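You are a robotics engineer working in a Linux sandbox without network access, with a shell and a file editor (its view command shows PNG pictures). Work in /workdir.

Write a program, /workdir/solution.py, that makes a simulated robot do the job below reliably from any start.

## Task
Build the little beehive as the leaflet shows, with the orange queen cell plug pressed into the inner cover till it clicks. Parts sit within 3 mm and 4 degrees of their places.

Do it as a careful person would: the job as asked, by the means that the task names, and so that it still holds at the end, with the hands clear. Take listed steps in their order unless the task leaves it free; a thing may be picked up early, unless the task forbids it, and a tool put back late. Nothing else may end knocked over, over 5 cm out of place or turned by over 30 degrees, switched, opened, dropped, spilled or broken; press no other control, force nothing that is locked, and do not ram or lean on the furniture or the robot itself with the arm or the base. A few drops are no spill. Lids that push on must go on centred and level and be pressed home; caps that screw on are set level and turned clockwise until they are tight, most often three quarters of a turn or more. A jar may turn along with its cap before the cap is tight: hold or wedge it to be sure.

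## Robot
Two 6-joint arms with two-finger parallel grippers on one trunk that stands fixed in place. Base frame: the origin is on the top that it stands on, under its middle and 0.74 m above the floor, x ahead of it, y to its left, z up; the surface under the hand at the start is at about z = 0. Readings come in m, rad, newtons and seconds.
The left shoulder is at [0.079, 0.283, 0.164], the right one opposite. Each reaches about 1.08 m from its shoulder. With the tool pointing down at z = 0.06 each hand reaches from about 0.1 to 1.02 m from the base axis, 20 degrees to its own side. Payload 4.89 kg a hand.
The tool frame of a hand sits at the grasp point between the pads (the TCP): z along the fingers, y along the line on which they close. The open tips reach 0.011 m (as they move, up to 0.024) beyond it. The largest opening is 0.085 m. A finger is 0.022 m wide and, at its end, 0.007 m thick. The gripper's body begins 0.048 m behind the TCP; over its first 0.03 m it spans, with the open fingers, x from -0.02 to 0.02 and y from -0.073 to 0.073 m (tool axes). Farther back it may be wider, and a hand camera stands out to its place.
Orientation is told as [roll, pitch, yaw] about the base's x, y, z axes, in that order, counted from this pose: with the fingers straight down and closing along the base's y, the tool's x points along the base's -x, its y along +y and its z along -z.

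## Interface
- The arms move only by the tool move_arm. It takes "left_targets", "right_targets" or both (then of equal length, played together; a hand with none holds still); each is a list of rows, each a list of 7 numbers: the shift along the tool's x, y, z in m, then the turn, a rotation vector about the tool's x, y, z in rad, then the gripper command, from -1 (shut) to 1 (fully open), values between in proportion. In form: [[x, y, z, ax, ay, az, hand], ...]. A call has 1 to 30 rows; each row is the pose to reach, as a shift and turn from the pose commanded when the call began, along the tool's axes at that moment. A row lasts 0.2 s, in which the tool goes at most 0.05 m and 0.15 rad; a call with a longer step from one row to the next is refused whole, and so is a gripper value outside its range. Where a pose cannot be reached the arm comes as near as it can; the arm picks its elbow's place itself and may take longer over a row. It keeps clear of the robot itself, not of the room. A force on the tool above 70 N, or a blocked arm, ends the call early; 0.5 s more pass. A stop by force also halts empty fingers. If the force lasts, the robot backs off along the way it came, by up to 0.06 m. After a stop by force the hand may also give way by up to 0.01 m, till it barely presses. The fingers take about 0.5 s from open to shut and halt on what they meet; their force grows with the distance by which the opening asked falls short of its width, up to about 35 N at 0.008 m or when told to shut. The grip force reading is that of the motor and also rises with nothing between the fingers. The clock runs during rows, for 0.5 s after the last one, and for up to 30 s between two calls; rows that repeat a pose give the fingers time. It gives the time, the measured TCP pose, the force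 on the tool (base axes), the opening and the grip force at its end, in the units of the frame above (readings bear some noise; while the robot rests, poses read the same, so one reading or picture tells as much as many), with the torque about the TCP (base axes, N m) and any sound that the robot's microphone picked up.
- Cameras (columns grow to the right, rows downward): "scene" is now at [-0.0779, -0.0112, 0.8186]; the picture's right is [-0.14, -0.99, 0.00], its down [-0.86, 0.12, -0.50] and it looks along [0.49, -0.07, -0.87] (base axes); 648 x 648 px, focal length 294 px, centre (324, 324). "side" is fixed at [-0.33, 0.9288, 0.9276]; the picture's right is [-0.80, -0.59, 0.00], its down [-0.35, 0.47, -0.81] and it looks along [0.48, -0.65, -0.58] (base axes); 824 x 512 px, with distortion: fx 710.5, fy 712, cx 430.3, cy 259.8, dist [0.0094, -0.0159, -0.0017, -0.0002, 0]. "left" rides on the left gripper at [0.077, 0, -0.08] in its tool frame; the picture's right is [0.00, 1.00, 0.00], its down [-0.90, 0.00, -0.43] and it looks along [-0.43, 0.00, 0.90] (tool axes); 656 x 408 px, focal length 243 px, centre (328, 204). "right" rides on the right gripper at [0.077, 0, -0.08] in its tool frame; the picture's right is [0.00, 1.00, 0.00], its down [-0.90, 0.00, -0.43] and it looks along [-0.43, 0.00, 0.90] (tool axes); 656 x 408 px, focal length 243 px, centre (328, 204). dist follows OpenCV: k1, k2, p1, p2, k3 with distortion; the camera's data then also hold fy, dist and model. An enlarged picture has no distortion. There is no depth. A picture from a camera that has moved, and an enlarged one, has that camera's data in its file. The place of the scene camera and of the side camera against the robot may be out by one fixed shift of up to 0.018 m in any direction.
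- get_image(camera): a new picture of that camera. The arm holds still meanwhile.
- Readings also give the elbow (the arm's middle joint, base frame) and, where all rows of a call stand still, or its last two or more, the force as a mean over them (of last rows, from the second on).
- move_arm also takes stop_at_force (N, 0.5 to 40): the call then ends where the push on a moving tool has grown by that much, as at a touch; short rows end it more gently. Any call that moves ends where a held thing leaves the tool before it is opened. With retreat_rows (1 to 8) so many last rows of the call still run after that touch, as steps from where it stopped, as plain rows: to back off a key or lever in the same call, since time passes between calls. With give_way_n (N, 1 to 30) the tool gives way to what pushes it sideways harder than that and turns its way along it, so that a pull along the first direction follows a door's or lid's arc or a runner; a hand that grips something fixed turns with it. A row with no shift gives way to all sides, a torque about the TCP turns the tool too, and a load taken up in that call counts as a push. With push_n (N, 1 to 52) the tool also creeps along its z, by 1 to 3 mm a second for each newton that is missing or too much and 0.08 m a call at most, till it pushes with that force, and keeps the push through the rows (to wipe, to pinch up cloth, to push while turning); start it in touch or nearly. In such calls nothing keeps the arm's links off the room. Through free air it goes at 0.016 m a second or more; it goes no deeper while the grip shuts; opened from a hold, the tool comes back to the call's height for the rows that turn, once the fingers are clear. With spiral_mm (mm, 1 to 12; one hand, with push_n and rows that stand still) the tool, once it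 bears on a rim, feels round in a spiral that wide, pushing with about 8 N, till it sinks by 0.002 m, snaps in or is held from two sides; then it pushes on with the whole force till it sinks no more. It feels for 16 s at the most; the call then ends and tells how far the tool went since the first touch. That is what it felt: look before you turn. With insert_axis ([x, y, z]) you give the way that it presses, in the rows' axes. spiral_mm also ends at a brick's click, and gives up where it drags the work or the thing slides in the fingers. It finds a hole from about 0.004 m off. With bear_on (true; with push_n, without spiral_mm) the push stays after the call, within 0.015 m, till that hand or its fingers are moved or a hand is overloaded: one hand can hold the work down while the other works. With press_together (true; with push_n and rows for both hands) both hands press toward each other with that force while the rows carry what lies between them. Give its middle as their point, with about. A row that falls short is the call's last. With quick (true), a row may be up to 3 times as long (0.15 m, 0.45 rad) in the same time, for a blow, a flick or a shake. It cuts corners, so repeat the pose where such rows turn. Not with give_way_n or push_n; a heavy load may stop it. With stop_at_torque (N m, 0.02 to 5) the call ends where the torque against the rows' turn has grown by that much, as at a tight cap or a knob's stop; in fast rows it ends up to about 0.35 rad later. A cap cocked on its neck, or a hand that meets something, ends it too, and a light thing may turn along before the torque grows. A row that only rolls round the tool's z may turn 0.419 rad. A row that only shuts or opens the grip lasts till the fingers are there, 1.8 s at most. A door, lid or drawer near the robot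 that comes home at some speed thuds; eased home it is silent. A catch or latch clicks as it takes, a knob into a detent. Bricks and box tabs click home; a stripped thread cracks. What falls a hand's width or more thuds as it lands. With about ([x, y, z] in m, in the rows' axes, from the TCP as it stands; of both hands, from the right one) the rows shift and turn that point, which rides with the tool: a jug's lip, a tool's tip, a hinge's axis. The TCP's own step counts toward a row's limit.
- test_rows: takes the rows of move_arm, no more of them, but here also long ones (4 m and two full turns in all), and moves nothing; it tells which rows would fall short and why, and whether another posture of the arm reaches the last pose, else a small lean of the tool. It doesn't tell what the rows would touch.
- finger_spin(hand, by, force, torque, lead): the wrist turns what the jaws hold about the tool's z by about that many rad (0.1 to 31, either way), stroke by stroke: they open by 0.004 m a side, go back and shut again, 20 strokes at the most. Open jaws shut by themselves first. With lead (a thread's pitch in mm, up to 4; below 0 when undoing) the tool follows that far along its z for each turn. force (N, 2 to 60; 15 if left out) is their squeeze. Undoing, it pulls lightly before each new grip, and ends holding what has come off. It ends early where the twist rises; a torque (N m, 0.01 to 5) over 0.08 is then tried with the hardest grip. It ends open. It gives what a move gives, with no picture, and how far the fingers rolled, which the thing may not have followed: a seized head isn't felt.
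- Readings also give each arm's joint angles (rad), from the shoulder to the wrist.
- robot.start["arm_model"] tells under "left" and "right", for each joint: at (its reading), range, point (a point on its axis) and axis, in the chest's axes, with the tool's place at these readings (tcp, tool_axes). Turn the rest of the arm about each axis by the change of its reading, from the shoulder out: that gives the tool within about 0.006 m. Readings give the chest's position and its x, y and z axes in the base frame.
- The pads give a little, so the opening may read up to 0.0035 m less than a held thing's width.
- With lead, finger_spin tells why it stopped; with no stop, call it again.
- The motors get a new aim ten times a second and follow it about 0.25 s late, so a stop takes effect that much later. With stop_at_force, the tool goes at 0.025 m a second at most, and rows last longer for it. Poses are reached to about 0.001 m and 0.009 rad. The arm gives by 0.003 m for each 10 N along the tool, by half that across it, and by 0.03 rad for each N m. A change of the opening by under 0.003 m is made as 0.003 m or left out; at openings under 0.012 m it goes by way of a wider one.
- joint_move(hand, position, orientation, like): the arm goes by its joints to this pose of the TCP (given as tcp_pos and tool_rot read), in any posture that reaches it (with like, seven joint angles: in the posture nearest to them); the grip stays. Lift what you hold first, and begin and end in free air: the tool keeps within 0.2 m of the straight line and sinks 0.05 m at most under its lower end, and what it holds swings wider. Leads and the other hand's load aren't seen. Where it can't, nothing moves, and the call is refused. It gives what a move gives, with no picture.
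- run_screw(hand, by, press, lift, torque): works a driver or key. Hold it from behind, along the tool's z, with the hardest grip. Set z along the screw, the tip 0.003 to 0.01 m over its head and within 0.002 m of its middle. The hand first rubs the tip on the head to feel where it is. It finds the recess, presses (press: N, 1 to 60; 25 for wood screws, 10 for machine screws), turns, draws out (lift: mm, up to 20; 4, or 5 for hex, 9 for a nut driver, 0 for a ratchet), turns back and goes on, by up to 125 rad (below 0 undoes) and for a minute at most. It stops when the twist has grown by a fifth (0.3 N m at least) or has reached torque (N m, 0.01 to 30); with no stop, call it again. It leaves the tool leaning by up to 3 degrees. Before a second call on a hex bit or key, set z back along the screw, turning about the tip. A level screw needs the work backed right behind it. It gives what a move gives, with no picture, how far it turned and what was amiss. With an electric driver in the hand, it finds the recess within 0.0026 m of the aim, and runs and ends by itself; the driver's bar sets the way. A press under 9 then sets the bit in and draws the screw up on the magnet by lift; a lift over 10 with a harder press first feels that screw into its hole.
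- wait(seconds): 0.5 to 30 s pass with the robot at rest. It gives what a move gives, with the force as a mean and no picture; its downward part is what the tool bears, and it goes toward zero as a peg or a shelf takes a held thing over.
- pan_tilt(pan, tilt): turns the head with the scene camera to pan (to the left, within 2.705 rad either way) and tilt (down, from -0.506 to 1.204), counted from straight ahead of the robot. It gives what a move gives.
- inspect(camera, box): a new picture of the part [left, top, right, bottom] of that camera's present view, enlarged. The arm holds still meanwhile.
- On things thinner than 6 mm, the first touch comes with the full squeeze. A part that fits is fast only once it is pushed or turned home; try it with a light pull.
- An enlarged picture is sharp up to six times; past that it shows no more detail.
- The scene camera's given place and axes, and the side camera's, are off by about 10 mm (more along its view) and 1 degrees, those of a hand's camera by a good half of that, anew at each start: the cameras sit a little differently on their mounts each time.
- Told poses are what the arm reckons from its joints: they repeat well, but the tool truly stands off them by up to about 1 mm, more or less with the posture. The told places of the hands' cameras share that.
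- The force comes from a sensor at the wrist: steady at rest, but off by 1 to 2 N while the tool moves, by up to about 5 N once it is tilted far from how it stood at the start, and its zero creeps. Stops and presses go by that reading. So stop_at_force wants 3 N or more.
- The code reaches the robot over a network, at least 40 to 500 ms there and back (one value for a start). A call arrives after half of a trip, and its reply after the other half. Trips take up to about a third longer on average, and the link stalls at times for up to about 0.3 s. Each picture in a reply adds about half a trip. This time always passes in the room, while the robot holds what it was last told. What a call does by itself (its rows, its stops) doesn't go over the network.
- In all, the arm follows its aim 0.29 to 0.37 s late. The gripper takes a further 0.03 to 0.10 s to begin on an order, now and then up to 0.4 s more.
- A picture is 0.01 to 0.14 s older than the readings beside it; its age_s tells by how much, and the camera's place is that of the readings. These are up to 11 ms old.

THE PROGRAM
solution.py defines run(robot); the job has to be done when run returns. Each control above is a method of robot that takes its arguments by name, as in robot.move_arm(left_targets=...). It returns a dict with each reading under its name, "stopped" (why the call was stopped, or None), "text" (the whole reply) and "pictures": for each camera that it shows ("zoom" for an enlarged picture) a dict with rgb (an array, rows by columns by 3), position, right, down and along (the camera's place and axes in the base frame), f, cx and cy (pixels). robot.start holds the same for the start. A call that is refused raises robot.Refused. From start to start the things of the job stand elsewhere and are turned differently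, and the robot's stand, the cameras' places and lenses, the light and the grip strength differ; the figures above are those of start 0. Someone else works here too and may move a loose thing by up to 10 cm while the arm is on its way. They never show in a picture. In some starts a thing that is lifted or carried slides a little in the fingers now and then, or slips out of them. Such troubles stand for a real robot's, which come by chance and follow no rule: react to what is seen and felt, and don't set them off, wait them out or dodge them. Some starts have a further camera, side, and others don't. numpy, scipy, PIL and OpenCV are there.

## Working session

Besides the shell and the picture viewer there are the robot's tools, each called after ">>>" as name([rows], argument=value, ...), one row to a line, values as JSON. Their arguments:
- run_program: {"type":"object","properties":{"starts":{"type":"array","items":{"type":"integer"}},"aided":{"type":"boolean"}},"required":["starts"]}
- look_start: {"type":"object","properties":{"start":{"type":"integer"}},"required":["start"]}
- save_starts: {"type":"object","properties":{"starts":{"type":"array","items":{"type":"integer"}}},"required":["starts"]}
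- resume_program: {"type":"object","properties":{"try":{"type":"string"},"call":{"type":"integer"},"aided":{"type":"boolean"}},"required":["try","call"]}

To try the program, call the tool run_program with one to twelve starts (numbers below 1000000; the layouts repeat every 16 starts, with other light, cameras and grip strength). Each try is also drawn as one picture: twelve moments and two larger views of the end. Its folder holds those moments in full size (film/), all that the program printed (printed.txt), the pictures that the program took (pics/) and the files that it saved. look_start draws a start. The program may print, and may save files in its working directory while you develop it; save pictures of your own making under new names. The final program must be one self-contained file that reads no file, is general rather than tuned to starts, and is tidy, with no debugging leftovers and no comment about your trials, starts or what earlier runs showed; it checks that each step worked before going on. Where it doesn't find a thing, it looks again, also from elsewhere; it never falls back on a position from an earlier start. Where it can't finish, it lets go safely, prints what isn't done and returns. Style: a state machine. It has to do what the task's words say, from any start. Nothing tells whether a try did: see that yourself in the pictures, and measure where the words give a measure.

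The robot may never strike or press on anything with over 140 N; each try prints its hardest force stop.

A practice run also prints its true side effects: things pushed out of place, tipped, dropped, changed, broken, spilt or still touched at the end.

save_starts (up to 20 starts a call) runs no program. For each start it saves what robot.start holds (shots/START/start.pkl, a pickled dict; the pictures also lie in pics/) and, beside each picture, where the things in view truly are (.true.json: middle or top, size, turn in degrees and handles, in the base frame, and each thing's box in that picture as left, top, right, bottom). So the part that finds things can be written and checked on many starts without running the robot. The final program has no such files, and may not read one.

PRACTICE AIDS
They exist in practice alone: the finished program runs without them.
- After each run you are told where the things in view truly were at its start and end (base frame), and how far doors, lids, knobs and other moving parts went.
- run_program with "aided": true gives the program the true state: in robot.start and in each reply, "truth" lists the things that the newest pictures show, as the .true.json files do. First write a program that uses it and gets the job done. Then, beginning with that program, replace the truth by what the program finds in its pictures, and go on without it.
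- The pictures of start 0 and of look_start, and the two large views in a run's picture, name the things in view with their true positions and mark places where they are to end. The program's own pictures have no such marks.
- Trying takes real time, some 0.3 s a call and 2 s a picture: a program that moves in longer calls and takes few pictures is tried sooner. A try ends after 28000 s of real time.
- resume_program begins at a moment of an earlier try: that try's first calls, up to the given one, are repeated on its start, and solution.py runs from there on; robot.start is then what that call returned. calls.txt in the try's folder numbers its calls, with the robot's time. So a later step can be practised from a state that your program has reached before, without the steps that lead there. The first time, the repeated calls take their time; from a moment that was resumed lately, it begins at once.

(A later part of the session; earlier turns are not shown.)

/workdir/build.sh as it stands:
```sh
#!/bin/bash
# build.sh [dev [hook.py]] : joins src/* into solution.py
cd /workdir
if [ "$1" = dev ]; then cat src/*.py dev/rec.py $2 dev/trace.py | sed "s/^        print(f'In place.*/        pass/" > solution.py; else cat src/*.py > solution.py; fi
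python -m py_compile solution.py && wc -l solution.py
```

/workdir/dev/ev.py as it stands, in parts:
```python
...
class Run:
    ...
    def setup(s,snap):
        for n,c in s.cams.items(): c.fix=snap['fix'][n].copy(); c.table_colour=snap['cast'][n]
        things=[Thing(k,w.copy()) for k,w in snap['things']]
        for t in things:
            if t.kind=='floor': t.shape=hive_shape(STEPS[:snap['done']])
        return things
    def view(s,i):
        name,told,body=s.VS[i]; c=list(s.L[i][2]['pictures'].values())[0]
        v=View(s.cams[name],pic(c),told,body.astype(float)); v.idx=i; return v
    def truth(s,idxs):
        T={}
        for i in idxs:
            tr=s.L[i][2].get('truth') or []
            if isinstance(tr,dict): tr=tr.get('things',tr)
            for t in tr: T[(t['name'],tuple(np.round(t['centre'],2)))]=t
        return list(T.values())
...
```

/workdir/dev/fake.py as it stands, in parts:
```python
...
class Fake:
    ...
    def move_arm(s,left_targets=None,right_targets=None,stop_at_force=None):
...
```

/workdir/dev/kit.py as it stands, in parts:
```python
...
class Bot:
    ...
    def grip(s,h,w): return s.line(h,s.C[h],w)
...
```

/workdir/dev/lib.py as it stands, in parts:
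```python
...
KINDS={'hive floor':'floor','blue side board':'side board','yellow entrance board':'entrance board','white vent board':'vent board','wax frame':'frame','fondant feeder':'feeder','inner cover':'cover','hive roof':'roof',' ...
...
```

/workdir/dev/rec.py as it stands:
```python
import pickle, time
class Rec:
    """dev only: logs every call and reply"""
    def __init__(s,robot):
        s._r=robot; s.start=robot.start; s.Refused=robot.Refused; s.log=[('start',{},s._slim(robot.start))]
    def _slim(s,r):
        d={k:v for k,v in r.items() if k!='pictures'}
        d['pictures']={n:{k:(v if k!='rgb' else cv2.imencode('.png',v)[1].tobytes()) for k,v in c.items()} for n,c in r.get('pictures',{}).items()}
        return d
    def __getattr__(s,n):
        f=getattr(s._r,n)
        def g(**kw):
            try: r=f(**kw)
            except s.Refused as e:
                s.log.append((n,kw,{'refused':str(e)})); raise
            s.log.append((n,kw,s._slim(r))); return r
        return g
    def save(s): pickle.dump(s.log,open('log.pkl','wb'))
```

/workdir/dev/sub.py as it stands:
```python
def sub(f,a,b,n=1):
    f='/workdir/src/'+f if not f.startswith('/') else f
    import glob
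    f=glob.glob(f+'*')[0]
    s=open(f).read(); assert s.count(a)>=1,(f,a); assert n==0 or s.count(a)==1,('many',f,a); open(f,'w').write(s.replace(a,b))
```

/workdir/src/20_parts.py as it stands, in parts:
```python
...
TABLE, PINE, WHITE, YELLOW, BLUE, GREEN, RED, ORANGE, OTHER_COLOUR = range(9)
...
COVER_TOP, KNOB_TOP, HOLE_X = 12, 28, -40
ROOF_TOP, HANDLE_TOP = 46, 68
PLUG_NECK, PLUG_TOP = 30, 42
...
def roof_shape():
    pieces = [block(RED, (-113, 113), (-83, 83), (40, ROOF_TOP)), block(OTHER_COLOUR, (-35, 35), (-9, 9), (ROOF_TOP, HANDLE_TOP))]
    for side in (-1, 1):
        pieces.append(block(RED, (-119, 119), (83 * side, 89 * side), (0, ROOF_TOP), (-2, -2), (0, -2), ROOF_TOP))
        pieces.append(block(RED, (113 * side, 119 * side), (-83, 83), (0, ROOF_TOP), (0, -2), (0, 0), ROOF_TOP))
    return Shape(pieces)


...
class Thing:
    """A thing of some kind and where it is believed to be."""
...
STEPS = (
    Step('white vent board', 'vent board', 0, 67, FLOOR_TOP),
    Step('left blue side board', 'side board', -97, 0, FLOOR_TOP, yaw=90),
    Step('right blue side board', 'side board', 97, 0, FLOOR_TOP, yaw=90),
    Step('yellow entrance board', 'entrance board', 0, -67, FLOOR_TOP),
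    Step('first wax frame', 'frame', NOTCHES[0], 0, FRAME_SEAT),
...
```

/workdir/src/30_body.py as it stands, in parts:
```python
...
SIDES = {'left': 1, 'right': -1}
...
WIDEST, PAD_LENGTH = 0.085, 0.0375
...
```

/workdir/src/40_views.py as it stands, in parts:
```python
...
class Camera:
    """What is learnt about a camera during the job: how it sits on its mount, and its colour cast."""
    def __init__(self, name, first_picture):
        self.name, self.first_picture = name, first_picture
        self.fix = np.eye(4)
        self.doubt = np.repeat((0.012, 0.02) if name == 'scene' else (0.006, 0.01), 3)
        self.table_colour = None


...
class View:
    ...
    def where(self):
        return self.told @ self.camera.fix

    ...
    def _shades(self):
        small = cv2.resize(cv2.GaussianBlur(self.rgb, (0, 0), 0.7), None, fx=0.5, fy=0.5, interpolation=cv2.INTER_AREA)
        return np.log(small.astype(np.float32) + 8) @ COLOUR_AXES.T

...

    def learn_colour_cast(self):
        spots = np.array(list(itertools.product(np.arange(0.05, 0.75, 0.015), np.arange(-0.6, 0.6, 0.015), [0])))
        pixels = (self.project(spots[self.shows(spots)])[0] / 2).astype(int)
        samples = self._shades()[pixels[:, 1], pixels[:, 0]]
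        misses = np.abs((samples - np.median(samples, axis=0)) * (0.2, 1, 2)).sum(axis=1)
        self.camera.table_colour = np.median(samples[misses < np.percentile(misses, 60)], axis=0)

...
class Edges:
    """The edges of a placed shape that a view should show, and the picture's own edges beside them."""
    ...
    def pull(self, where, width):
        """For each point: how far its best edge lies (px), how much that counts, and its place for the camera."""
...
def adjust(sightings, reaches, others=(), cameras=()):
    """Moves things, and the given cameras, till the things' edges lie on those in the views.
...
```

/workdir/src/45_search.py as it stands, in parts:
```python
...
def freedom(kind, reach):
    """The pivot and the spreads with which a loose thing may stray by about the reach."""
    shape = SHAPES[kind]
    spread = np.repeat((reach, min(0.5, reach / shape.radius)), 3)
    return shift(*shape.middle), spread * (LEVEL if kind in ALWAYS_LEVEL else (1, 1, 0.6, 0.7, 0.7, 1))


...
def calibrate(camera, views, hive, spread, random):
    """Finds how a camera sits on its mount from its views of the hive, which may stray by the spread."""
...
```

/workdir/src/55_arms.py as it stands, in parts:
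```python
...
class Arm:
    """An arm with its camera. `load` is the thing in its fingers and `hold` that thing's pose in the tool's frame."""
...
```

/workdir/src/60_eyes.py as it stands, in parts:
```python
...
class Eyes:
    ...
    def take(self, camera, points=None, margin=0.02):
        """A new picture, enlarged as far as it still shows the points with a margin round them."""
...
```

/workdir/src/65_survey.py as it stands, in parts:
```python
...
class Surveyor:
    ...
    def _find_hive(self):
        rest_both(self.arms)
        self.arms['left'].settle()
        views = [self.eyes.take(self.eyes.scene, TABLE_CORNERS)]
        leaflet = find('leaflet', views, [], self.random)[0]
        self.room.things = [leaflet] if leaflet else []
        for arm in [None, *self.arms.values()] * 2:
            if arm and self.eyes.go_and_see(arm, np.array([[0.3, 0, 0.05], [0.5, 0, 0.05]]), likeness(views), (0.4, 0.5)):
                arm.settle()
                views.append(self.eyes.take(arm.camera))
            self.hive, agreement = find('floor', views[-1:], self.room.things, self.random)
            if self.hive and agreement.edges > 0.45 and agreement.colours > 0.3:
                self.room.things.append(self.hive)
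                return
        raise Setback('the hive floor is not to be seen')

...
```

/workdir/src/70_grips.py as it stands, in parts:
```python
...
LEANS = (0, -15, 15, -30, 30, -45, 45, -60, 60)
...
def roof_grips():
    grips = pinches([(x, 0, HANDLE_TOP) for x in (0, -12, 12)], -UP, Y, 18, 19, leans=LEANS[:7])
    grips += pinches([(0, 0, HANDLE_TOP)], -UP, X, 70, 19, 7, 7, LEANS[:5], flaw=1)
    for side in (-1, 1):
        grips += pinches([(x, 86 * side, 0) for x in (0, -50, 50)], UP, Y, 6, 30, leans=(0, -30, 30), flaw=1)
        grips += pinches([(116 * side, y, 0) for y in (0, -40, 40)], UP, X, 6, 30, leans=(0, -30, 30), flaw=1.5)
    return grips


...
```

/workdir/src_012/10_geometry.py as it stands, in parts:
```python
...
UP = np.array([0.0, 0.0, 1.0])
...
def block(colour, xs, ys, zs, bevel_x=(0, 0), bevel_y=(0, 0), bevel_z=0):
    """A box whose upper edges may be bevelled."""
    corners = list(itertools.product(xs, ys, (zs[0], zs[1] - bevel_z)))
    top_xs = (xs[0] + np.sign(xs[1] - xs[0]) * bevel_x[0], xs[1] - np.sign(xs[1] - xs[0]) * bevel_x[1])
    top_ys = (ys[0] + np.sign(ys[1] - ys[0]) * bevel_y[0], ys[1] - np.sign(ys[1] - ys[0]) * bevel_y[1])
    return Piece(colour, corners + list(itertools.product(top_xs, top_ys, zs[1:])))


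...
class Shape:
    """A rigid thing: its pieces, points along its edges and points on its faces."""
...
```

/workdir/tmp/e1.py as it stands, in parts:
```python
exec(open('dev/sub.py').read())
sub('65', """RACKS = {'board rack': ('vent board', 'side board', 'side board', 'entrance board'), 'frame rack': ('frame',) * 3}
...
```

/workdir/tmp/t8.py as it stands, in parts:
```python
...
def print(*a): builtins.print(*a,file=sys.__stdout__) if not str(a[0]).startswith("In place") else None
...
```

```bash
cd /workdir; cat tmp/s1.py tmp/s2.py tmp/s3.py; ls -lt tmp/*.py | head -30
```

```text
import pickle,numpy as np,collections
ST=sum((pickle.load(open(f'/workdir/tmp/c{k}.pkl','rb'))[1] for k in(1,2)),[])
np.set_printoptions(precision=2,suppress=True,linewidth=200)
for name in('measure','_take_stock'):
  for kind in sorted({s[3] for s in ST}):
    a=np.array([s[4:9] for s in ST if s[2]==name and s[3]==kind and s[4]<4 and s[5]<6])
    if len(a): print(name[:7],f'{kind:15}',len(a),'err',np.percentile(a[:,0],[50,95]),'edges',np.percentile(a[:,2],[0,5,50]),'col',np.percentile(a[:,3],[0,5,50]),'shown',a[:,4].min().round(2))
for s in ST:
    if s[4]>=3 or s[5]>=4 or s[9]: print(s[:4],np.array(s[4:9]),s[9])
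exec(open('/workdir/dev/lib.py').read())
D=[pickle.load(open(f'/workdir/tmp/c{k}.pkl','rb'))[0] for k in(1,2)]
S={k:np.vstack([d[k] for d in D if k in d]) for k in set(D[0])|set(D[1])}
names='TABLE PINE WHITE YELLOW BLUE GREEN RED ORANGE DARK OTHER'.split()
def verd(x,SW):
    ch=np.zeros((10,len(x)))
    for c,w,m,s in SW: ch[c]+=w/np.prod(s)*(1+(((x-m)/s)**2).sum(1)/12)**-7.5
    ch/=ch.sum(0); return 1.2*ch-.2-.6*ch[TABLE],ch
def report(SW):
    for k in sorted(S):
        if k[0]==9: continue
        v,ch=verd(S[k],SW); print(f'{names[k[0]]:7}{k[1]:15}{len(S[k]):6} verdict {v[k[0]].mean():.2f}',ch.mean(1))
if __name__=='__main__':
    report(SWATCHES)
    im=np.full((1000,1500,3),255,np.uint8); cols=[(40,70,110),(120,190,220),(180,180,180),(0,220,255),(255,80,0),(0,160,0),(0,0,200),(0,120,255),(0,0,0),(255,0,255)]
    rng=np.random.default_rng(0)
    for c in range(9):
        x=np.vstack([S[k] for k in S if k[0]==c]); x=x[rng.permutation(len(x))[:2500]]
        for b,w,g in x:
            cv2.circle(im,(int(430+w*240),int(560-g*400)),1,cols[c],-1)
            if c in(0,1,2,7,8): cv2.circle(im,(int(1100+w*280),int(400-b*280)),1,cols[c],-1)
    cv2.imwrite('/workdir/tmp/a.png',im)
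exec(open('/workdir/tmp/s2.py').read().split("if __name__")[0])
K={0:(2,5),1:(4,3),2:(3,1.7),3:(3,2),4:(2,1),5:(2,1),6:(1,1),7:(4,1)}; rng=np.random.default_rng(0); SW=[]
for c,(n,W) in K.items():
    x=np.vstack([S[k][rng.permutation(len(S[k]))[:6000]] for k in S if k[0]==c and k[1]!='leaflet']).astype(float)
    if c in(3,4,5,6,7): x=x[np.hypot(x[:,1],2*x[:,2])>0.3]
    if c==0: x=x[(abs(x[:,1])<.3)&(abs(x[:,2])<.09)]
    ax=np.linalg.svd((x-x.mean(0))*(.4,1,2),full_matrices=False)[2][0]*(.4,1,2); o=np.argsort(x@ax); m=np.array([x[p].mean(0) for p in np.array_split(o,n)]); s=np.tile(x.std(0),(n,1))*.7; w=np.ones(n)/n
    for it in range(60):
        d=(((x[:,None]-m)/s)**2).sum(2); p=w/s.prod(1)*(1+d/12)**-7.5; bg=0.05/(1*.6*.5)*0.3; r=p/(p.sum(1,keepdims=True)+bg); u=r*15/(12+d)
        m=(u.T@x)/u.sum(0)[:,None]; s=np.sqrt(np.einsum('ik,ikj->kj',u,(x[:,None]-m)**2)/r.sum(0)[:,None]); s=np.maximum(s,(.12,.045,.022)); w=r.sum(0)/r.sum(); w=0.7*w+0.3/n
    for k in np.argsort(-m[:,0]): SW.append((c,round(W*w[k],1),tuple(float(v) for v in m[k].round(2)),tuple(float(v) for v in (s[k]*1.2).round(2))))
SW.append((9,1.0,(-0.5,-0.2,0.0),(1.0,0.6,0.5))); SW.append((9,0.6,(-0.8,0.1,-0.1),(0.5,0.18,0.1)))
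report(SW)
txt='SWATCHES = (\n'+''.join(f"    ({(names[c] if c<9 else 'OTHER_COLOUR')}, {float(w)}, {m}, {s}),\n".replace('-0.0,','0.0,').replace('-0.0)','0.0)') for c,w,m,s in SW)+')\n'; print(txt); open('/workdir/tmp/sw.txt','w').write(txt)
-rw-r--r-- 1 agent agent  804 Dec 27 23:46 tmp/q3.py
-rw-r--r-- 1 agent agent 1889 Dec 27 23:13 tmp/e1.py
-rw-r--r-- 1 agent agent  728 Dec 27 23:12 tmp/q2.py
-rw-r--r-- 1 agent agent 1018 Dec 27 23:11 tmp/q1.py
-rw-r--r-- 1 agent agent  532 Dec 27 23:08 tmp/p14.py
-rw-r--r-- 1 agent agent  606 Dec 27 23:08 tmp/e10.py
-rw-r--r-- 1 agent agent  421 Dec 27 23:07 tmp/p13.py
-rw-r--r-- 1 agent agent  995 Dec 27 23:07 tmp/e9.py
-rw-r--r-- 1 agent agent  487 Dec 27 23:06 tmp/p12.py
-rw-r--r-- 1 agent agent  154 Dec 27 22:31 tmp/hook_up.py
-rw-r--r-- 1 agent agent  119 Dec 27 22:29 tmp/e8.py
-rw-r--r-- 1 agent agent  790 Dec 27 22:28 tmp/p11.py
-rw-r--r-- 1 agent agent 2726 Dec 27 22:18 tmp/e7.py
-rw-r--r-- 1 agent agent  625 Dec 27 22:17 tmp/p10.py
-rw-r--r-- 1 agent agent 1136 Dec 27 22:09 tmp/e6.py
-rw-r--r-- 1 agent agent 1055 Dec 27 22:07 tmp/e5.py
-rw-r--r-- 1 agent agent  337 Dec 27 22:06 tmp/e4.py
-rw-r--r-- 1 agent agent 1217 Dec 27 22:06 tmp/p9.py
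-rw-r--r-- 1 agent agent 2136 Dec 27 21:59 tmp/e3.py
-rw-r--r-- 1 agent agent 1387 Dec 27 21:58 tmp/p8.py
-rw-r--r-- 1 agent agent 5612 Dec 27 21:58 tmp/e2.py
-rw-r--r-- 1 agent agent 1224 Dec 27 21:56 tmp/p7.py
-rw-r--r-- 1 agent agent  372 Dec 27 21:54 tmp/p6.py
-rw-r--r-- 1 agent agent 1841 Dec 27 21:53 tmp/p5.py
-rw-r--r-- 1 agent agent  901 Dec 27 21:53 tmp/p4.py
-rw-r--r-- 1 agent agent  564 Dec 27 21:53 tmp/p3.py
-rw-r--r-- 1 agent agent  492 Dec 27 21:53 tmp/p2.py
-rw-r--r-- 1 agent agent  293 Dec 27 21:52 tmp/p1.py
-rw-r--r-- 1 agent agent 1460 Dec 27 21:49 tmp/s3.py
-rw-r--r-- 1 agent agent 1203 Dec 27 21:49 tmp/s2.py
```

```bash
cd /workdir; f=$(grep -l "c{.*}.pkl\|c1.pkl\|\.pkl','wb'" tmp/*.py dev/*.py); echo $f; for x in $f; do case $x in tmp/s[123].py|dev/rec.py|dev/trace.py) ;; *) ls -l $x;; esac; done; cat dev/collect.py 2>/dev/null; ls dev
```

```text
tmp/cal.py tmp/col.py tmp/grip.py tmp/lab.py tmp/s1.py tmp/s2.py dev/rec.py dev/trace.py
-rw-r--r-- 1 agent agent 1455 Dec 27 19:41 tmp/cal.py
-rw-r--r-- 1 agent agent 3034 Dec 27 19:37 tmp/col.py
-rw-r--r-- 1 agent agent 1485 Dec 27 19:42 tmp/grip.py
-rw-r--r-- 1 agent agent 1824 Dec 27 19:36 tmp/lab.py
# collect.py out.pkl run_dirs: colour samples of well-fitted things, and agreement statistics
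exec(open('/workdir/dev/ev.py').read().split("if __name__")[0])
S=collections.defaultdict(list); ST=[]; rng=np.random.default_rng(0)
def sample(v,sh,t,O):
    eye=apply(inverse(t.where),v.where[:3,3]); P=t.shape.face_points[:1500]; N=t.shape.face_normals[:1500]; C=t.shape.face_colours[:1500]
    f=np.einsum('ij,ij->i',N,unit(eye-P)); ch=np.flatnonzero(f>rng.random(len(f))*0.9+0.1)[:120]
    ch=ch[v.in_sight(t.shape,t.where,P[ch],O)]
    c=(v.project(apply(t.where,P[ch]))[0]/2+.25).astype(int); x=sh[c[:,1],c[:,0]]
    for col in np.unique(C[ch]): S[int(col),t.kind].append(x[C[ch]==col])
for path in sys.argv[2:]:
    r=Run(path)
    for j,e in enumerate(r.EV):
        if e['name']=='locate_hive': continue
        if e['name']=='_take_stock' and j>2: continue
        A=r.setup(e['after']); T=r.truth(e['views']); V=[r.view(i) for i in e['views']]
        ts=[A[e['k']]] if e['name']=='measure' else [t for t in A if t.kind not in RACKS]
        good=[]
        for t in ts:
            er=against_truth(t if t.kind!='floor' else Thing('floor',t.where),T)
            if er is None: continue
            ag=Agreement(t,V,[o for o in A if o is not t]); ST.append((path[-8:],j,e['name'],t.kind,np.linalg.norm(er[:3]),abs(er[4]),ag.edges,ag.colours,ag.shown,bool(e.get('failed'))))
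            if np.linalg.norm(er[:3])<2 and abs(er[4])<3: good.append(t)
        for v in V:
            sh=v._shades()-v.camera.table_colour
            for t in good: sample(v,sh,t,[o for o in A if o is not t])
            if e['name']=='_take_stock':
                p=rng.uniform((.05,-.55,0),(.65,.55,0),(150,3))+(0,[t for t in A if t.kind=='floor'][0].middle[1],0); room=Room(); room.things=A
                p=p[v.shows(p)]; p=p[room.unhidden(v.where[:3,3],p+(0,0,.002))]; c=(v.project(p)[0]/2+.25).astype(int); S[TABLE,'table'].append(sh[c[:,1],c[:,0]])
pickle.dump(({k:np.vstack(v) for k,v in S.items()},ST),open(sys.argv[1],'wb'))
aided1.py
aided2.py
base0.py
collect.py
dump.py
ev.py
evshow.py
fake.py
fk.sh
geo1.py
kit.py
lib.py
log1.py
logshow.py
probe1.py
probe2.py
probe3.py
rec.py
sub.py
trace.py
vis0.py
why.py
```

```bash
cd /workdir; export OMP_NUM_THREADS=1; cat > tmp/e2.py <<'E'
exec(open('dev/sub.py').read())
sub('40', "        self.table_colour = None\n", "        self.table_samples, self.table_colour = np.zeros((0, 3), np.float32), None\n")
sub('40', """    def learn_colour_cast(self):
""", """    def learn_colour_cast(self):
        \"\"\"Takes the commonest colour at the table's height, in this view and earlier ones, for the table's.\"\"\"
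""")
sub('40', "        samples = self._shades()[pixels[:, 1], pixels[:, 0]]\n", "        samples = self.camera.table_samples = np.vstack([self.camera.table_samples, self._shades()[pixels[:, 1], pixels[:, 0]]])\n")
sub('65', """                    views.append(self.eyes.take(arm.camera))
            if calibrate(""", """                    views.append(self.eyes.take(arm.camera))
                    views[-1].learn_colour_cast()
            if calibrate(""")
sub('65', """                views.append(self.eyes.take(arm.camera))
            self.hive, agreement""", """                views.append(self.eyes.take(arm.camera))
                views[-1].learn_colour_cast()
            self.hive, agreement""")
E
python tmp/e2.py
python - <<'E'
s=open('/workdir/dev/collect.py').read()
s=s.replace("    r=Run(path)\n","""    r=Run(path); e=r.EV[0]; r.setup(e['after']); cast={'scene':r.cams['scene'].table_colour}
    for cam in('left','right'):
        for i in [i for i in e['views'] if r.VS[i][0]==cam][:5]: r.view(i).learn_colour_cast()
        cast[cam]=r.cams[cam].table_colour
    for e in r.EV: e['after']['cast']=cast
""")
open('/workdir/dev/collect.py','w').write(s)
E
(python dev/collect.py tmp/c1.pkl runs/013_start* & python dev/collect.py tmp/c2.pkl runs/014_start*; wait); python tmp/s2.py; python tmp/s3.py; python tmp/s1.py | head -40
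```

```text
TABLE  table           16204 verdict 0.32 [0.87 0.05 0.03 0.01 0.01 0.   0.   0.   0.03 0.  ]
PINE   cover           35503 verdict 0.94 [0.02 0.96 0.01 0.   0.   0.   0.   0.   0.   0.  ]
PINE   floor           30114 verdict 0.86 [0.05 0.91 0.01 0.01 0.   0.   0.   0.   0.02 0.  ]
PINE   frame           53107 verdict 0.79 [0.06 0.86 0.03 0.02 0.   0.   0.   0.   0.03 0.  ]
WHITE  leaflet          1104 verdict 0.62 [0.06 0.13 0.71 0.01 0.01 0.   0.04 0.01 0.03 0.  ]
WHITE  vent board      26471 verdict 0.68 [0.12 0.06 0.79 0.   0.01 0.   0.   0.   0.02 0.  ]
YELLOW entrance board  25698 verdict 0.90 [0.   0.03 0.02 0.92 0.   0.   0.   0.   0.02 0.  ]
YELLOW floor            1408 verdict 0.93 [0.   0.01 0.   0.94 0.   0.   0.   0.   0.05 0.  ]
YELLOW frame           18460 verdict 0.89 [0.   0.05 0.   0.91 0.   0.   0.   0.   0.03 0.  ]
BLUE   side board      45115 verdict 0.88 [0.01 0.01 0.03 0.   0.9  0.   0.   0.   0.06 0.  ]
GREEN  feeder          24156 verdict 0.86 [0.   0.02 0.02 0.01 0.   0.89 0.   0.   0.07 0.  ]
RED    roof            24326 verdict 0.90 [0.   0.   0.   0.   0.   0.   0.92 0.   0.07 0.  ]
ORANGE plug            28426 verdict 0.82 [0.02 0.03 0.01 0.01 0.   0.   0.   0.85 0.08 0.  ]
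DARK   cover            1145 verdict -0.02 [0.43 0.11 0.03 0.   0.01 0.   0.   0.05 0.37 0.  ]
DARK   leaflet            14 verdict -0.14 [0.07 0.01 0.82 0.   0.01 0.   0.   0.   0.09 0.  ]
DARK   plug             4234 verdict -0.14 [0.06 0.54 0.   0.23 0.   0.   0.   0.09 0.08 0.  ]
DARK   roof             1574 verdict 0.37 [0.19 0.   0.01 0.   0.01 0.   0.19 0.04 0.57 0.  ]
TABLE  table           16204 verdict 0.32 [0.87 0.05 0.03 0.01 0.01 0.   0.   0.   0.   0.03]
PINE   cover           35503 verdict 0.94 [0.02 0.96 0.02 0.   0.   0.   0.   0.   0.   0.  ]
PINE   floor           30114 verdict 0.86 [0.05 0.91 0.01 0.01 0.   0.   0.   0.   0.   0.02]
PINE   frame           53107 verdict 0.78 [0.06 0.85 0.04 0.03 0.   0.   0.   0.   0.   0.02]
WHITE  leaflet          1104 verdict 0.65 [0.04 0.13 0.73 0.02 0.01 0.   0.04 0.01 0.   0.03]
WHITE  vent board      26471 verdict 0.72 [0.09 0.05 0.81 0.   0.02 0.   0.   0.   0.   0.02]
YELLOW entrance board  25698 verdict 0.90 [0.   0.03 0.02 0.92 0.   0.   0.   0.   0.   0.02]
YELLOW floor            1408 verdict 0.93 [0.   0.01 0.   0.94 0.   0.   0.   0.   0.   0.05]
YELLOW frame           18460 verdict 0.90 [0.   0.05 0.   0.92 0.   0.   0.   0.   0.   0.03]
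BLUE   side board      45115 verdict 0.89 [0.   0.   0.02 0.   0.91 0.   0.   0.   0.   0.06]
GREEN  feeder          24156 verdict 0.86 [0.   0.01 0.02 0.01 0.   0.88 0.   0.   0.   0.07]
RED    roof            24326 verdict 0.90 [0.   0.   0.   0.   0.   0.   0.92 0.   0.   0.07]
ORANGE plug            28426 verdict 0.81 [0.02 0.02 0.01 0.01 0.   0.   0.   0.86 0.   0.08]
DARK   cover            1145 verdict -0.46 [0.43 0.11 0.07 0.   0.01 0.   0.   0.04 0.   0.33]
DARK   leaflet            14 verdict -0.25 [0.09 0.01 0.83 0.   0.01 0.   0.   0.   0.   0.06]
DARK   plug             4234 verdict -0.24 [0.07 0.52 0.01 0.26 0.   0.   0.   0.08 0.   0.07]
DARK   roof             1574 verdict -0.31 [0.19 0.   0.04 0.   0.01 0.   0.18 0.02 0.   0.56]
SWATCHES = (
    (TABLE, 2.9, (0.05, -0.04, -0.01), (0.16, 0.05, 0.03)),
    (TABLE, 2.1, (-0.15, 0.04, 0.01), (0.25, 0.07, 0.03)),
    (PINE, 0.8, (0.54, -0.12, 0.11), (0.14, 0.06, 0.03)),
    (PINE, 0.9, (0.44, -0.03, 0.12), (0.14, 0.05, 0.03)),
    (PINE, 0.7, (0.26, 0.07, 0.12), (0.14, 0.05, 0.03)),
    (PINE, 0.6, (-0.23, 0.18, 0.13), (0.31, 0.15, 0.06)),
    (WHITE, 0.7, (0.53, -0.4, -0.01), (0.2, 0.05, 0.03)),
    (WHITE, 0.5, (0.32, -0.29, 0.01), (0.17, 0.06, 0.03)),
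    (WHITE, 0.5, (-0.07, -0.16, 0.04), (0.36, 0.16, 0.06)),
    (YELLOW, 0.7, (-0.03, 0.44, 0.49), (0.54, 0.18, 0.15)),
    (YELLOW, 0.6, (-0.25, 1.02, 0.93), (0.19, 0.13, 0.1)),
    (YELLOW, 0.8, (-0.28, 0.77, 0.71), (0.29, 0.11, 0.08)),
    (BLUE, 0.6, (-0.17, -1.06, 0.01), (0.31, 0.11, 0.04)),
    (BLUE, 0.4, (-0.48, -0.9, -0.08), (0.39, 0.27, 0.06)),
    (GREEN, 0.5, (0.12, -0.52, 0.67), (0.28, 0.13, 0.24)),
    (GREEN, 0.5, (-0.49, -0.5, 1.02), (0.22, 0.14, 0.12)),
    (RED, 1.0, (-0.14, 0.34, -0.63), (0.27, 0.09, 0.07)),
    (ORANGE, 0.2, (0.09, 0.66, 0.06), (0.16, 0.12, 0.07)),
    (ORANGE, 0.3, (0.03, 0.46, -0.06), (0.35, 0.15, 0.08)),
    (ORANGE, 0.3, (-0.25, 0.91, 0.1), (0.29, 0.13, 0.11)),
    (ORANGE, 0.2, (-0.34, 1.21, 0.29), (0.23, 0.14, 0.12)),
    (OTHER_COLOUR, 1.0, (-0.5, -0.2, 0.0), (1.0, 0.6, 0.5)),
    (OTHER_COLOUR, 0.6, (-0.8, 0.1, -0.1), (0.5, 0.18, 0.1)),
)

measure cover           56 err [0.62 1.22] edges [0.8  0.87 0.94] col [0.79 0.83 0.92] shown 2.31
measure entrance board  57 err [0.72 1.54] edges [0.8  0.85 0.92] col [0.95 0.95 0.98] shown 2.52
measure feeder          66 err [0.87 1.86] edges [0.75 0.79 0.86] col [0.69 0.77 0.86] shown 1.31
measure frame           181 err [0.96 2.18] edges [0.78 0.81 0.89] col [0.59 0.67 0.85] shown 1.01
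measure plug            61 err [0.72 1.49] edges [0.78 0.85 0.91] col [0.14 0.27 0.67] shown 1.49
measure roof            53 err [1.16 1.74] edges [0.71 0.74 0.82] col [0.88 0.89 0.93] shown 2.27
measure side board      116 err [0.7  1.66] edges [0.71 0.88 0.95] col [0.75 0.84 0.94] shown 1.24
measure vent board      56 err [0.6  1.57] edges [0.78 0.82 0.89] col [0.04 0.13 0.74] shown 2.22
_take_s cover           22 err [0.77 1.25] edges [0.71 0.78 0.81] col [0.88 0.9  0.95] shown 9.63
_take_s entrance board  22 err [0.61 1.13] edges [0.71 0.71 0.81] col [0.44 0.45 0.82] shown 9.01
_take_s feeder          20 err [1.06 1.82] edges [0.74 0.75 0.8 ] col [0.65 0.73 0.83] shown 6.64
_take_s floor           22 err [0.45 0.97] edges [0.72 0.73 0.78] col [0.61 0.62 0.85] shown 54.59
_take_s frame           65 err [1.08 2.71] edges [0.66 0.68 0.76] col [0.46 0.54 0.77] shown 6.2
_take_s leaflet         11 err [2.44 3.84] edges [0.56 0.56 0.59] col [0.45 0.5  0.63] shown 6.17
_take_s plug            17 err [0.69 1.75] edges [0.72 0.74 0.77] col [0.55 0.57 0.83] shown 11.62
_take_s roof            22 err [1.28 2.  ] edges [0.73 0.73 0.78] col [0.81 0.84 0.88] shown 8.52
_take_s side board      44 err [0.66 1.51] edges [0.69 0.77 0.83] col [0.66 0.68 0.81] shown 4.56
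_take_s vent board      20 err [0.55 1.12] edges [0.72 0.75 0.78] col [0.31 0.5  0.66] shown 9.84
('_start96', 1, '_take_stock', 'frame') [ 3.34  3.3   0.67  0.46 10.52] False
('_start96', 2, '_take_stock', 'frame') [ 3.34  3.3   0.67  0.46 10.52] False
('_start96', 30, 'measure', 'frame') [4.54 4.64 0.78 0.73 3.54] False
('_start96', 35, 'measure', 'frame') [4.58 4.64 0.8  0.74 3.46] False
('_start96', 40, 'measure', 'frame') [3.94 4.63 0.78 0.72 3.59] False
('_start96', 45, 'measure', 'frame') [5.51 4.76 0.79 0.77 3.54] False
('_start97', 1, '_take_stock', 'leaflet') [4.69 0.   0.58 0.61 9.13] False
('_start97', 2, 'measure', 'vent board') [0.83 0.04 0.89 0.12 3.48] True
('_start97', 34, 'measure', 'side board') [13.99  0.    0.72  0.8   1.63] False
('_start97', 37, 'measure', 'side board') [11.3   0.    0.42  0.74  2.01] True
('_start97', 57, 'measure', 'frame') [3.62 3.59 0.98 0.78 1.01] False
('_start98', 1, '_take_stock', 'leaflet') [6.95 0.01 0.57 0.58 8.78] False
('_start98', 2, '_take_stock', 'leaflet') [6.95 0.01 0.57 0.58 8.78] False
('_start98', 36, 'measure', 'frame') [3.15 0.59 0.88 0.78 2.07] False
('start101', 1, '_take_stock', 'leaflet') [4.26 0.01 0.57 0.59 7.72] False
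('start101', 1, '_take_stock', 'plug') [ 18.28 102.93   0.56   0.33  13.8 ] False
('start101', 47, 'measure', 'plug') [ 19.38 102.29   0.59   0.37   4.23] False
('start101', 48, 'measure', 'plug') [ 18.82 102.26   0.58   0.33   4.23] False
('start101', 57, 'measure', 'plug') [1.82 0.91 0.85 0.14 2.61] True
('start103', 3, 'measure', 'vent board') [0.15 0.1  0.91 0.16 3.86] True
('start129', 1, '_take_stock', 'plug') [ 1.7   4.13  0.75  0.73 14.28] False
('start130', 1, '_take_stock', 'leaflet') [9.81 0.01 0.47 0.53 7.82] FalseTraceback (most recent call last):
  File "/workdir/dev/collect.py", line 20, in <module>
    ts=[A[e['k']]] if e['name']=='measure' else [t for t in A if t.kind not in RACKS]
        ~^^^^^^^^
IndexError: list index out of range
```

```bash
cd /workdir; export OMP_NUM_THREADS=1; sed -i "s/if e\['name'\]=='locate_hive': continue/if e['name']=='locate_hive' or e.get('failed'): continue/" dev/collect.py
cat > tmp/q4.py <<'E'
exec(open('/workdir/dev/ev.py').read().split("if __name__")[0])
cases=[]
for run in sorted(glob.glob('runs/014_start*'))[:10]:
    r=Run(run)
    for e in r.EV:
        if e['name']=='measure' and e['before']['things'][e['k']][0]=='roof' and not e.get('failed'):
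            A=r.setup(e['after']); t=A[e['k']]
            V=[r.view(i) for i in e['views']]
            cams={v.camera.name:Camera(v.camera.name,None) for v in V}
            for v in V:
                c=cams[v.camera.name]; c.fix=v.camera.fix.copy(); c.table_colour=v.camera.table_colour; v.camera=c; v.tones
            cases.append((t.where.copy(),V,[o for o in A if o is not t]))
cases=cases[::1]
print(len(cases))
def make(p):
    a0,b0,a1,b1,z,hl,hw,hz,bv=p
    pieces=[block(RED,(-113,113),(-83,83),(40,z)),block(OTHER_COLOUR,(-hl,hl),(-hw,hw),(z,hz))]
    for s in(-1,1):
        pieces.append(block(RED,(-a0,a0),(83*s,b0*s),(0,z),(a0-a1,a0-a1),(0,b0-b1),z))
        pieces.append(block(RED,(113*s,a0*s),(-83,83),(0,z),(0,a0-a1),(0,0),z))
    return Shape(pieces)
def score(p):
    sh=make(p); out=[]
    for w,V,O in cases:
        t=Thing('roof',w.copy(),sh); adjust([(t,V,*freedom('roof',0.003))],(0.002,),O)
        s=np.zeros(2)
        for v in V:
            E=Edges(v,sh,t.where,O,0.003); m=E.pull(t.where,max(2,0.002/E.pixel_size))[1]; L=E.lengths*np.where(E.outline,1,.5); s+=(L@m,L.sum())
        out.append(s[0]/s[1])
    return np.mean(out),np.min(out)
p=np.array([119,89,121,91,46,35,9,68,0.]); best=score(p); print(p,best,flush=True)
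for step in(1,0.5):
    for k in range(8):
        for d in(-step,step):
            imp=False
            while True:
                q=p.copy(); q[k]+=d; s=score(q)
                if s[0]>best[0]+0.0005: p,best,imp=q,s,True
                else: break
            if imp: break
    print(p,best,flush=True)
E
(python dev/collect.py tmp/c1.pkl runs/013_start* & python tmp/q4.py; wait); python tmp/s3.py | tail -45 | head -18
```

```text
30
[119.  89. 121.  91.  46.  35.   9.  68.   0.] (np.float64(0.8223715713009796), np.float64(0.7000329844310872))
[118.  89. 121.  91.  47.  34.   7.  67.   0.] (np.float64(0.8580562030922111), np.float64(0.7437435455911381))
[118.   88.  121.   90.5  47.   34.5   7.5  67.    0. ] (np.float64(0.8915242112553616), np.float64(0.8099621435997056))
TABLE  table           19523 verdict 0.32 [0.87 0.04 0.04 0.01 0.01 0.   0.   0.   0.   0.03]
PINE   cover           45218 verdict 0.95 [0.01 0.96 0.02 0.   0.   0.   0.   0.   0.   0.  ]
PINE   floor           34965 verdict 0.89 [0.03 0.93 0.01 0.01 0.   0.   0.   0.   0.   0.01]
PINE   frame           70401 verdict 0.80 [0.05 0.86 0.04 0.02 0.   0.   0.   0.   0.   0.02]
WHITE  leaflet          1029 verdict 0.67 [0.05 0.1  0.74 0.01 0.01 0.   0.04 0.01 0.   0.03]
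WHITE  vent board      31735 verdict 0.75 [0.08 0.05 0.83 0.   0.01 0.   0.   0.   0.   0.02]
YELLOW entrance board  30688 verdict 0.91 [0.   0.02 0.02 0.93 0.   0.   0.   0.   0.   0.02]
YELLOW floor            1647 verdict 0.95 [0.   0.   0.   0.96 0.   0.   0.   0.   0.   0.04]
YELLOW frame           26440 verdict 0.88 [0.   0.06 0.01 0.9  0.   0.   0.   0.   0.   0.03]
BLUE   side board      52044 verdict 0.90 [0.   0.   0.01 0.   0.92 0.   0.   0.   0.   0.05]
GREEN  feeder          29633 verdict 0.86 [0.   0.01 0.02 0.01 0.   0.89 0.   0.   0.   0.07]
RED    roof            30565 verdict 0.89 [0.   0.   0.   0.   0.   0.   0.91 0.   0.   0.09]
ORANGE plug            36997 verdict 0.81 [0.02 0.02 0.01 0.01 0.   0.   0.   0.86 0.   0.08]
DARK   cover            1362 verdict -0.47 [0.45 0.09 0.06 0.   0.01 0.   0.   0.05 0.   0.34]
DARK   leaflet            59 verdict -0.28 [0.14 0.01 0.65 0.   0.01 0.   0.   0.   0.   0.19]
DARK   plug             8176 verdict -0.24 [0.07 0.49 0.01 0.28 0.   0.   0.   0.09 0.   0.07]
DARK   roof             2346 verdict -0.32 [0.21 0.   0.02 0.   0.01 0.   0.16 0.02 0.   0.57]
SWATCHES = (
```

```bash
cd /workdir; export OMP_NUM_THREADS=1; cat > tmp/e3.py <<'E'
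exec(open('dev/sub.py').read())
import re
sub('20', "ROOF_TOP, HANDLE_TOP = 46, 68", "ROOF_TOP, HANDLE_TOP = 47, 67")
sub('20', "(-35, 35), (-9, 9), (ROOF_TOP, HANDLE_TOP)", "(-34.5, 34.5), (-7.5, 7.5), (ROOF_TOP, HANDLE_TOP)")
sub('20', "block(RED, (-119, 119), (83 * side, 89 * side), (0, ROOF_TOP), (-2, -2), (0, -2), ROOF_TOP)", "block(RED, (-118, 118), (83 * side, 88 * side), (0, ROOF_TOP), (-3, -3), (0, -2.5), ROOF_TOP)")
sub('20', "block(RED, (113 * side, 119 * side), (-83, 83), (0, ROOF_TOP), (0, -2), (0, 0), ROOF_TOP)", "block(RED, (113 * side, 118 * side), (-83, 83), (0, ROOF_TOP), (0, -3), (0, 0), ROOF_TOP)")
sub('70', "-UP, Y, 18, 19, leans=LEANS[:7])", "-UP, Y, 18, 18, leans=LEANS[:7])")
sub('70', "-UP, X, 70, 19, 7, 7,", "-UP, X, 70, 18, 7, 7,")
s=open('src/40_views.py').read()
s=re.sub(r"SWATCHES = \(\n.*?\n\)\n", open('tmp/sw.txt').read(), s, flags=re.S, count=1)
open('src/40_views.py','w').write(s)
E
python tmp/e3.py; sed -n 1,32p src/40_views.py; cat > tmp/q5.py <<'E'
exec(open('/workdir/dev/ev.py').read().split("if __name__")[0])
W=collections.defaultdict(list)
for run in sorted(glob.glob('runs/01[234]_start*')):
    r=Run(run)
    for n,d,a,b,cpu,x in r.TR:
        if n=='grasp' and '!!' not in x:
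            for i in range(a,b+1):
                nm,kw,rep=r.L[i]
                for h in SIDES:
                    if nm=='move_arm' and h+'_targets' in kw and kw[h+'_targets'][0][6]==-1: W[STEPS[d].kind].append(round(rep[h+'_width']*1e3,1))
for k in W: print(k,sorted(collections.Counter(np.round(W[k]).tolist()).items()))
E
python tmp/q5.py
```

```text
# ---------------------------------------------------------------- pictures, and fitting shapes to their edges

# Colours as measured against the table's: weight, then middle and spread of brightness, warmth and greenness.
SWATCHES = (
    (TABLE, 2.9, (0.04, -0.03, -0.01), (0.15, 0.05, 0.03)),
    (TABLE, 2.1, (-0.16, 0.04, 0.01), (0.23, 0.07, 0.03)),
    (PINE, 0.8, (0.54, -0.13, 0.11), (0.14, 0.06, 0.03)),
    (PINE, 0.8, (0.43, -0.04, 0.12), (0.14, 0.05, 0.03)),
    (PINE, 0.8, (0.27, 0.07, 0.12), (0.14, 0.05, 0.03)),
    (PINE, 0.6, (-0.21, 0.18, 0.13), (0.29, 0.14, 0.05)),
    (WHITE, 0.6, (0.55, -0.4, -0.01), (0.15, 0.05, 0.03)),
    (WHITE, 0.6, (0.32, -0.32, 0.0), (0.15, 0.06, 0.03)),
    (WHITE, 0.5, (-0.04, -0.16, 0.04), (0.35, 0.14, 0.05)),
    (YELLOW, 0.7, (0.03, 0.42, 0.49), (0.52, 0.18, 0.15)),
    (YELLOW, 0.6, (-0.24, 1.02, 0.94), (0.18, 0.12, 0.1)),
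    (YELLOW, 0.8, (-0.26, 0.78, 0.72), (0.29, 0.11, 0.09)),
    (BLUE, 0.6, (-0.17, -1.07, 0.01), (0.29, 0.1, 0.04)),
    (BLUE, 0.4, (-0.45, -0.89, -0.07), (0.42, 0.26, 0.06)),
    (GREEN, 0.5, (0.08, -0.51, 0.66), (0.32, 0.15, 0.24)),
    (GREEN, 0.5, (-0.47, -0.5, 1.03), (0.21, 0.13, 0.09)),
    (RED, 1.0, (-0.13, 0.34, -0.62), (0.26, 0.09, 0.06)),
    (ORANGE, 0.2, (0.08, 0.65, 0.07), (0.14, 0.12, 0.08)),
    (ORANGE, 0.3, (-0.02, 0.47, -0.05), (0.34, 0.15, 0.08)),
    (ORANGE, 0.3, (-0.28, 0.92, 0.11), (0.28, 0.13, 0.1)),
    (ORANGE, 0.2, (-0.36, 1.23, 0.32), (0.23, 0.15, 0.11)),
    (OTHER_COLOUR, 1.0, (-0.5, -0.2, 0.0), (1.0, 0.6, 0.5)),
    (OTHER_COLOUR, 0.6, (-0.8, 0.1, -0.1), (0.5, 0.18, 0.1)),
)
COLOUR_AXES = np.array([[1 / 3, 1 / 3, 1 / 3], [1, 0, -1], [-1, 2, -1]], np.float32)

vent board [(8.0, 36)]
side board [(8.0, 72)]
entrance board [(8.0, 40), (16.0, 2)]
frame [(8.0, 1), (12.0, 11), (22.0, 117)]
feeder [(22.0, 40), (23.0, 1), (30.0, 1), (78.0, 1)]
cover [(22.0, 40)]
plug [(12.0, 1), (22.0, 37)]
roof [(18.0, 34)]
```

```bash
cd /workdir; export OMP_NUM_THREADS=1; cat > tmp/q6.py <<'E'
exec(open('/workdir/dev/ev.py').read().split("if __name__")[0])
for run in sorted(glob.glob(sys.argv[1] if len(sys.argv)>1 else 'runs/01[1234]_start*')):
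    if not os.path.exists(run+'/events.pkl'): continue
    r=Run(run)
    for n,d,a,b,cpu,x in r.TR:
        if 'slipped' in x:
            nm,kw,rep=r.L[b]; h='left' if 'left hand' in x else 'right'
            nxt=[e for e in r.EV if e['at']>b and e['name']=='_take_stock'][:1]
            T=r.truth(nxt[0]['views']) if nxt else []
            T0=r.truth([0]+r.EV[0]['views'])
            C=[t for t in T if KINDS.get(t['name'])==STEPS[d].kind and t['centre'][2]<0.3]
            print(run[5:],n,STEPS[d].name,'| tcp',np.array(rep[h+'_tcp_pos']),'|',[(np.array(t['centre']).round(3).tolist(),round(t['tilt'])) for t in C],'|',rep['stopped'],rep.get('heard'))
E
python tmp/q6.py
```

```text
012_start104 carry yellow entrance board | tcp [ 0.35 -0.11  0.29] | [([0.346, -0.117, 0.018], 90)] | stopped in row 6 (left hand): the held thing left the tool; the commanded pose is now the measured one thud
012_start104 lift inner cover | tcp [0.44 0.16 0.14] | [([0.435, 0.158, 0.014], 0)] | stopped in row 7 (left hand): the held thing left the tool; the commanded pose is now the measured one None
012_start108 lift yellow entrance board | tcp [0.21 0.14 0.27] | [([0.239, 0.221, 0.025], 110)] | stopped in row 10 (left hand): the held thing left the tool; the commanded pose is now the measured one None
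012_start108 lift inner cover | tcp [0.45 0.29 0.11] | [([0.446, 0.292, 0.014], 0)] | stopped in row 6 (left hand): the held thing left the tool; the commanded pose is now the measured one None
012_start110 carry third wax frame | tcp [ 0.33 -0.26  0.28] | [([0.474, -0.01, 0.076], 0), ([0.512, 0.003, 0.076], 0), ([0.287, -0.363, 0.014], 93)] | stopped in row 4 (right hand): the held thing left the tool; the commanded pose is now the measured one thud
012_start110 lift third wax frame | tcp [ 0.33 -0.33  0.12] | [([0.474, -0.01, 0.076], 0), ([0.512, 0.003, 0.076], 0), ([0.294, -0.355, 0.021], 102)] | stopped in row 6 (right hand): the held thing left the tool; the commanded pose is now the measured one None
012_start110 carry queen cell plug | tcp [ 0.27 -0.2   0.25] | [([0.36, -0.157, 0.021], 180)] | stopped in row 8 (right hand): the held thing left the tool; the commanded pose is now the measured one thud
013_start113 lift third wax frame | tcp [ 0.19 -0.07  0.26] | [([0.437, 0.207, 0.076], 0), ([0.449, 0.246, 0.076], 0), ([0.193, -0.068, 0.058], 0)] | stopped in row 10 (right hand): the held thing left the tool; the commanded pose is now the measured one None
013_start116 lift fondant feeder | tcp [ 0.29 -0.45  0.2 ] | [([0.249, -0.458, 0.015], 90)] | stopped in row 7 (right hand): the held thing left the tool; the commanded pose is now the measured one None
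013_start117 lift first wax frame | tcp [ 0.22 -0.24  0.2 ] | [([0.213, -0.191, 0.058], 0), ([0.215, -0.237, 0.058], 0), ([0.219, -0.283, 0.058], 0)] | stopped in row 7 (right hand): the held thing left the tool; the commanded pose is now the measured one None
013_start123 lift yellow entrance board | tcp [0.29 0.07 0.21] | [([0.291, 0.073, 0.069], 0)] | stopped in row 7 (left hand): the held thing left the tool; the commanded pose is now the measured one None
013_start125 carry roof | tcp [ 0.44 -0.27  0.3 ] | [([0.461, -0.267, 0.034], 0)] | stopped in row 4 (right hand): the held thing left the tool; the commanded pose is now the measured one thud
014_start128 carry yellow entrance board | tcp [0.34 0.21 0.3 ] | [([0.208, 0.111, 0.09], 90)] | stopped in row 8 (left hand): the held thing left the tool; the commanded pose is now the measured one thud
014_start128 lift inner cover | tcp [0.5  0.27 0.21] | [([0.492, 0.266, 0.014], 0)] | stopped in row 10 (left hand): the held thing left the tool; the commanded pose is now the measured one thud
014_start135 lift inner cover | tcp [0.47 0.19 0.21] | [([0.477, 0.198, 0.014], 0)] | stopped in row 10 (left hand): the held thing left the tool; the commanded pose is now the measured one thud
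```

```bash
cd /workdir; export OMP_NUM_THREADS=1; cat > tmp/hook_drop.py <<'E'


def dev_hook(job):
    """dev only: lets some parts fall on purpose, to practise picking them up again"""
    rng=np.random.default_rng(int(abs(job.robot.start['left_tcp_pos'][0]*1e4)+abs(job.robot.start['right_tcp_pos'][1]*1e7)))
    todo={int(k):(('lift',int(rng.integers(6,11))) if rng.random()<0.25 else ('carry',int(rng.integers(2,10)))) for k in rng.choice(DROPS,COUNT,replace=False)}
    phase=[None]
    for n in('lift','carry','align','offer','recover'):
        def g(s,f=getattr(Job,n),n=n):
            phase[0]=n
            try: return f(s)
            finally: phase[0]=None
        setattr(Job,n,g)
    send=Arm._send
    def send2(s,rows,**guard):
        if s.load and job.done in todo and (todo[job.done][0]==phase[0] or phase[0]=='carry') and len(rows)>2:
            k=min(todo.pop(job.done)[1],len(rows)); rows=[[*map(float,r),-1] for r in rows[:k]]
            wide=min(1,(s.grip.width+0.004)/(WIDEST/2)-1)
            rows+=[rows[-1][:6]+[wide]]*4
            s.robot.move_arm(**{s.hand+'_targets':rows})
            rows=np.zeros((2,6))
        return send(s,rows,**guard)
    Arm._send=send2
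DROPS,COUNT=[0,3,4,5,6,7,8,9,10],3
E
./build.sh dev tmp/hook_drop.py
```

```text
2201 solution.py
```

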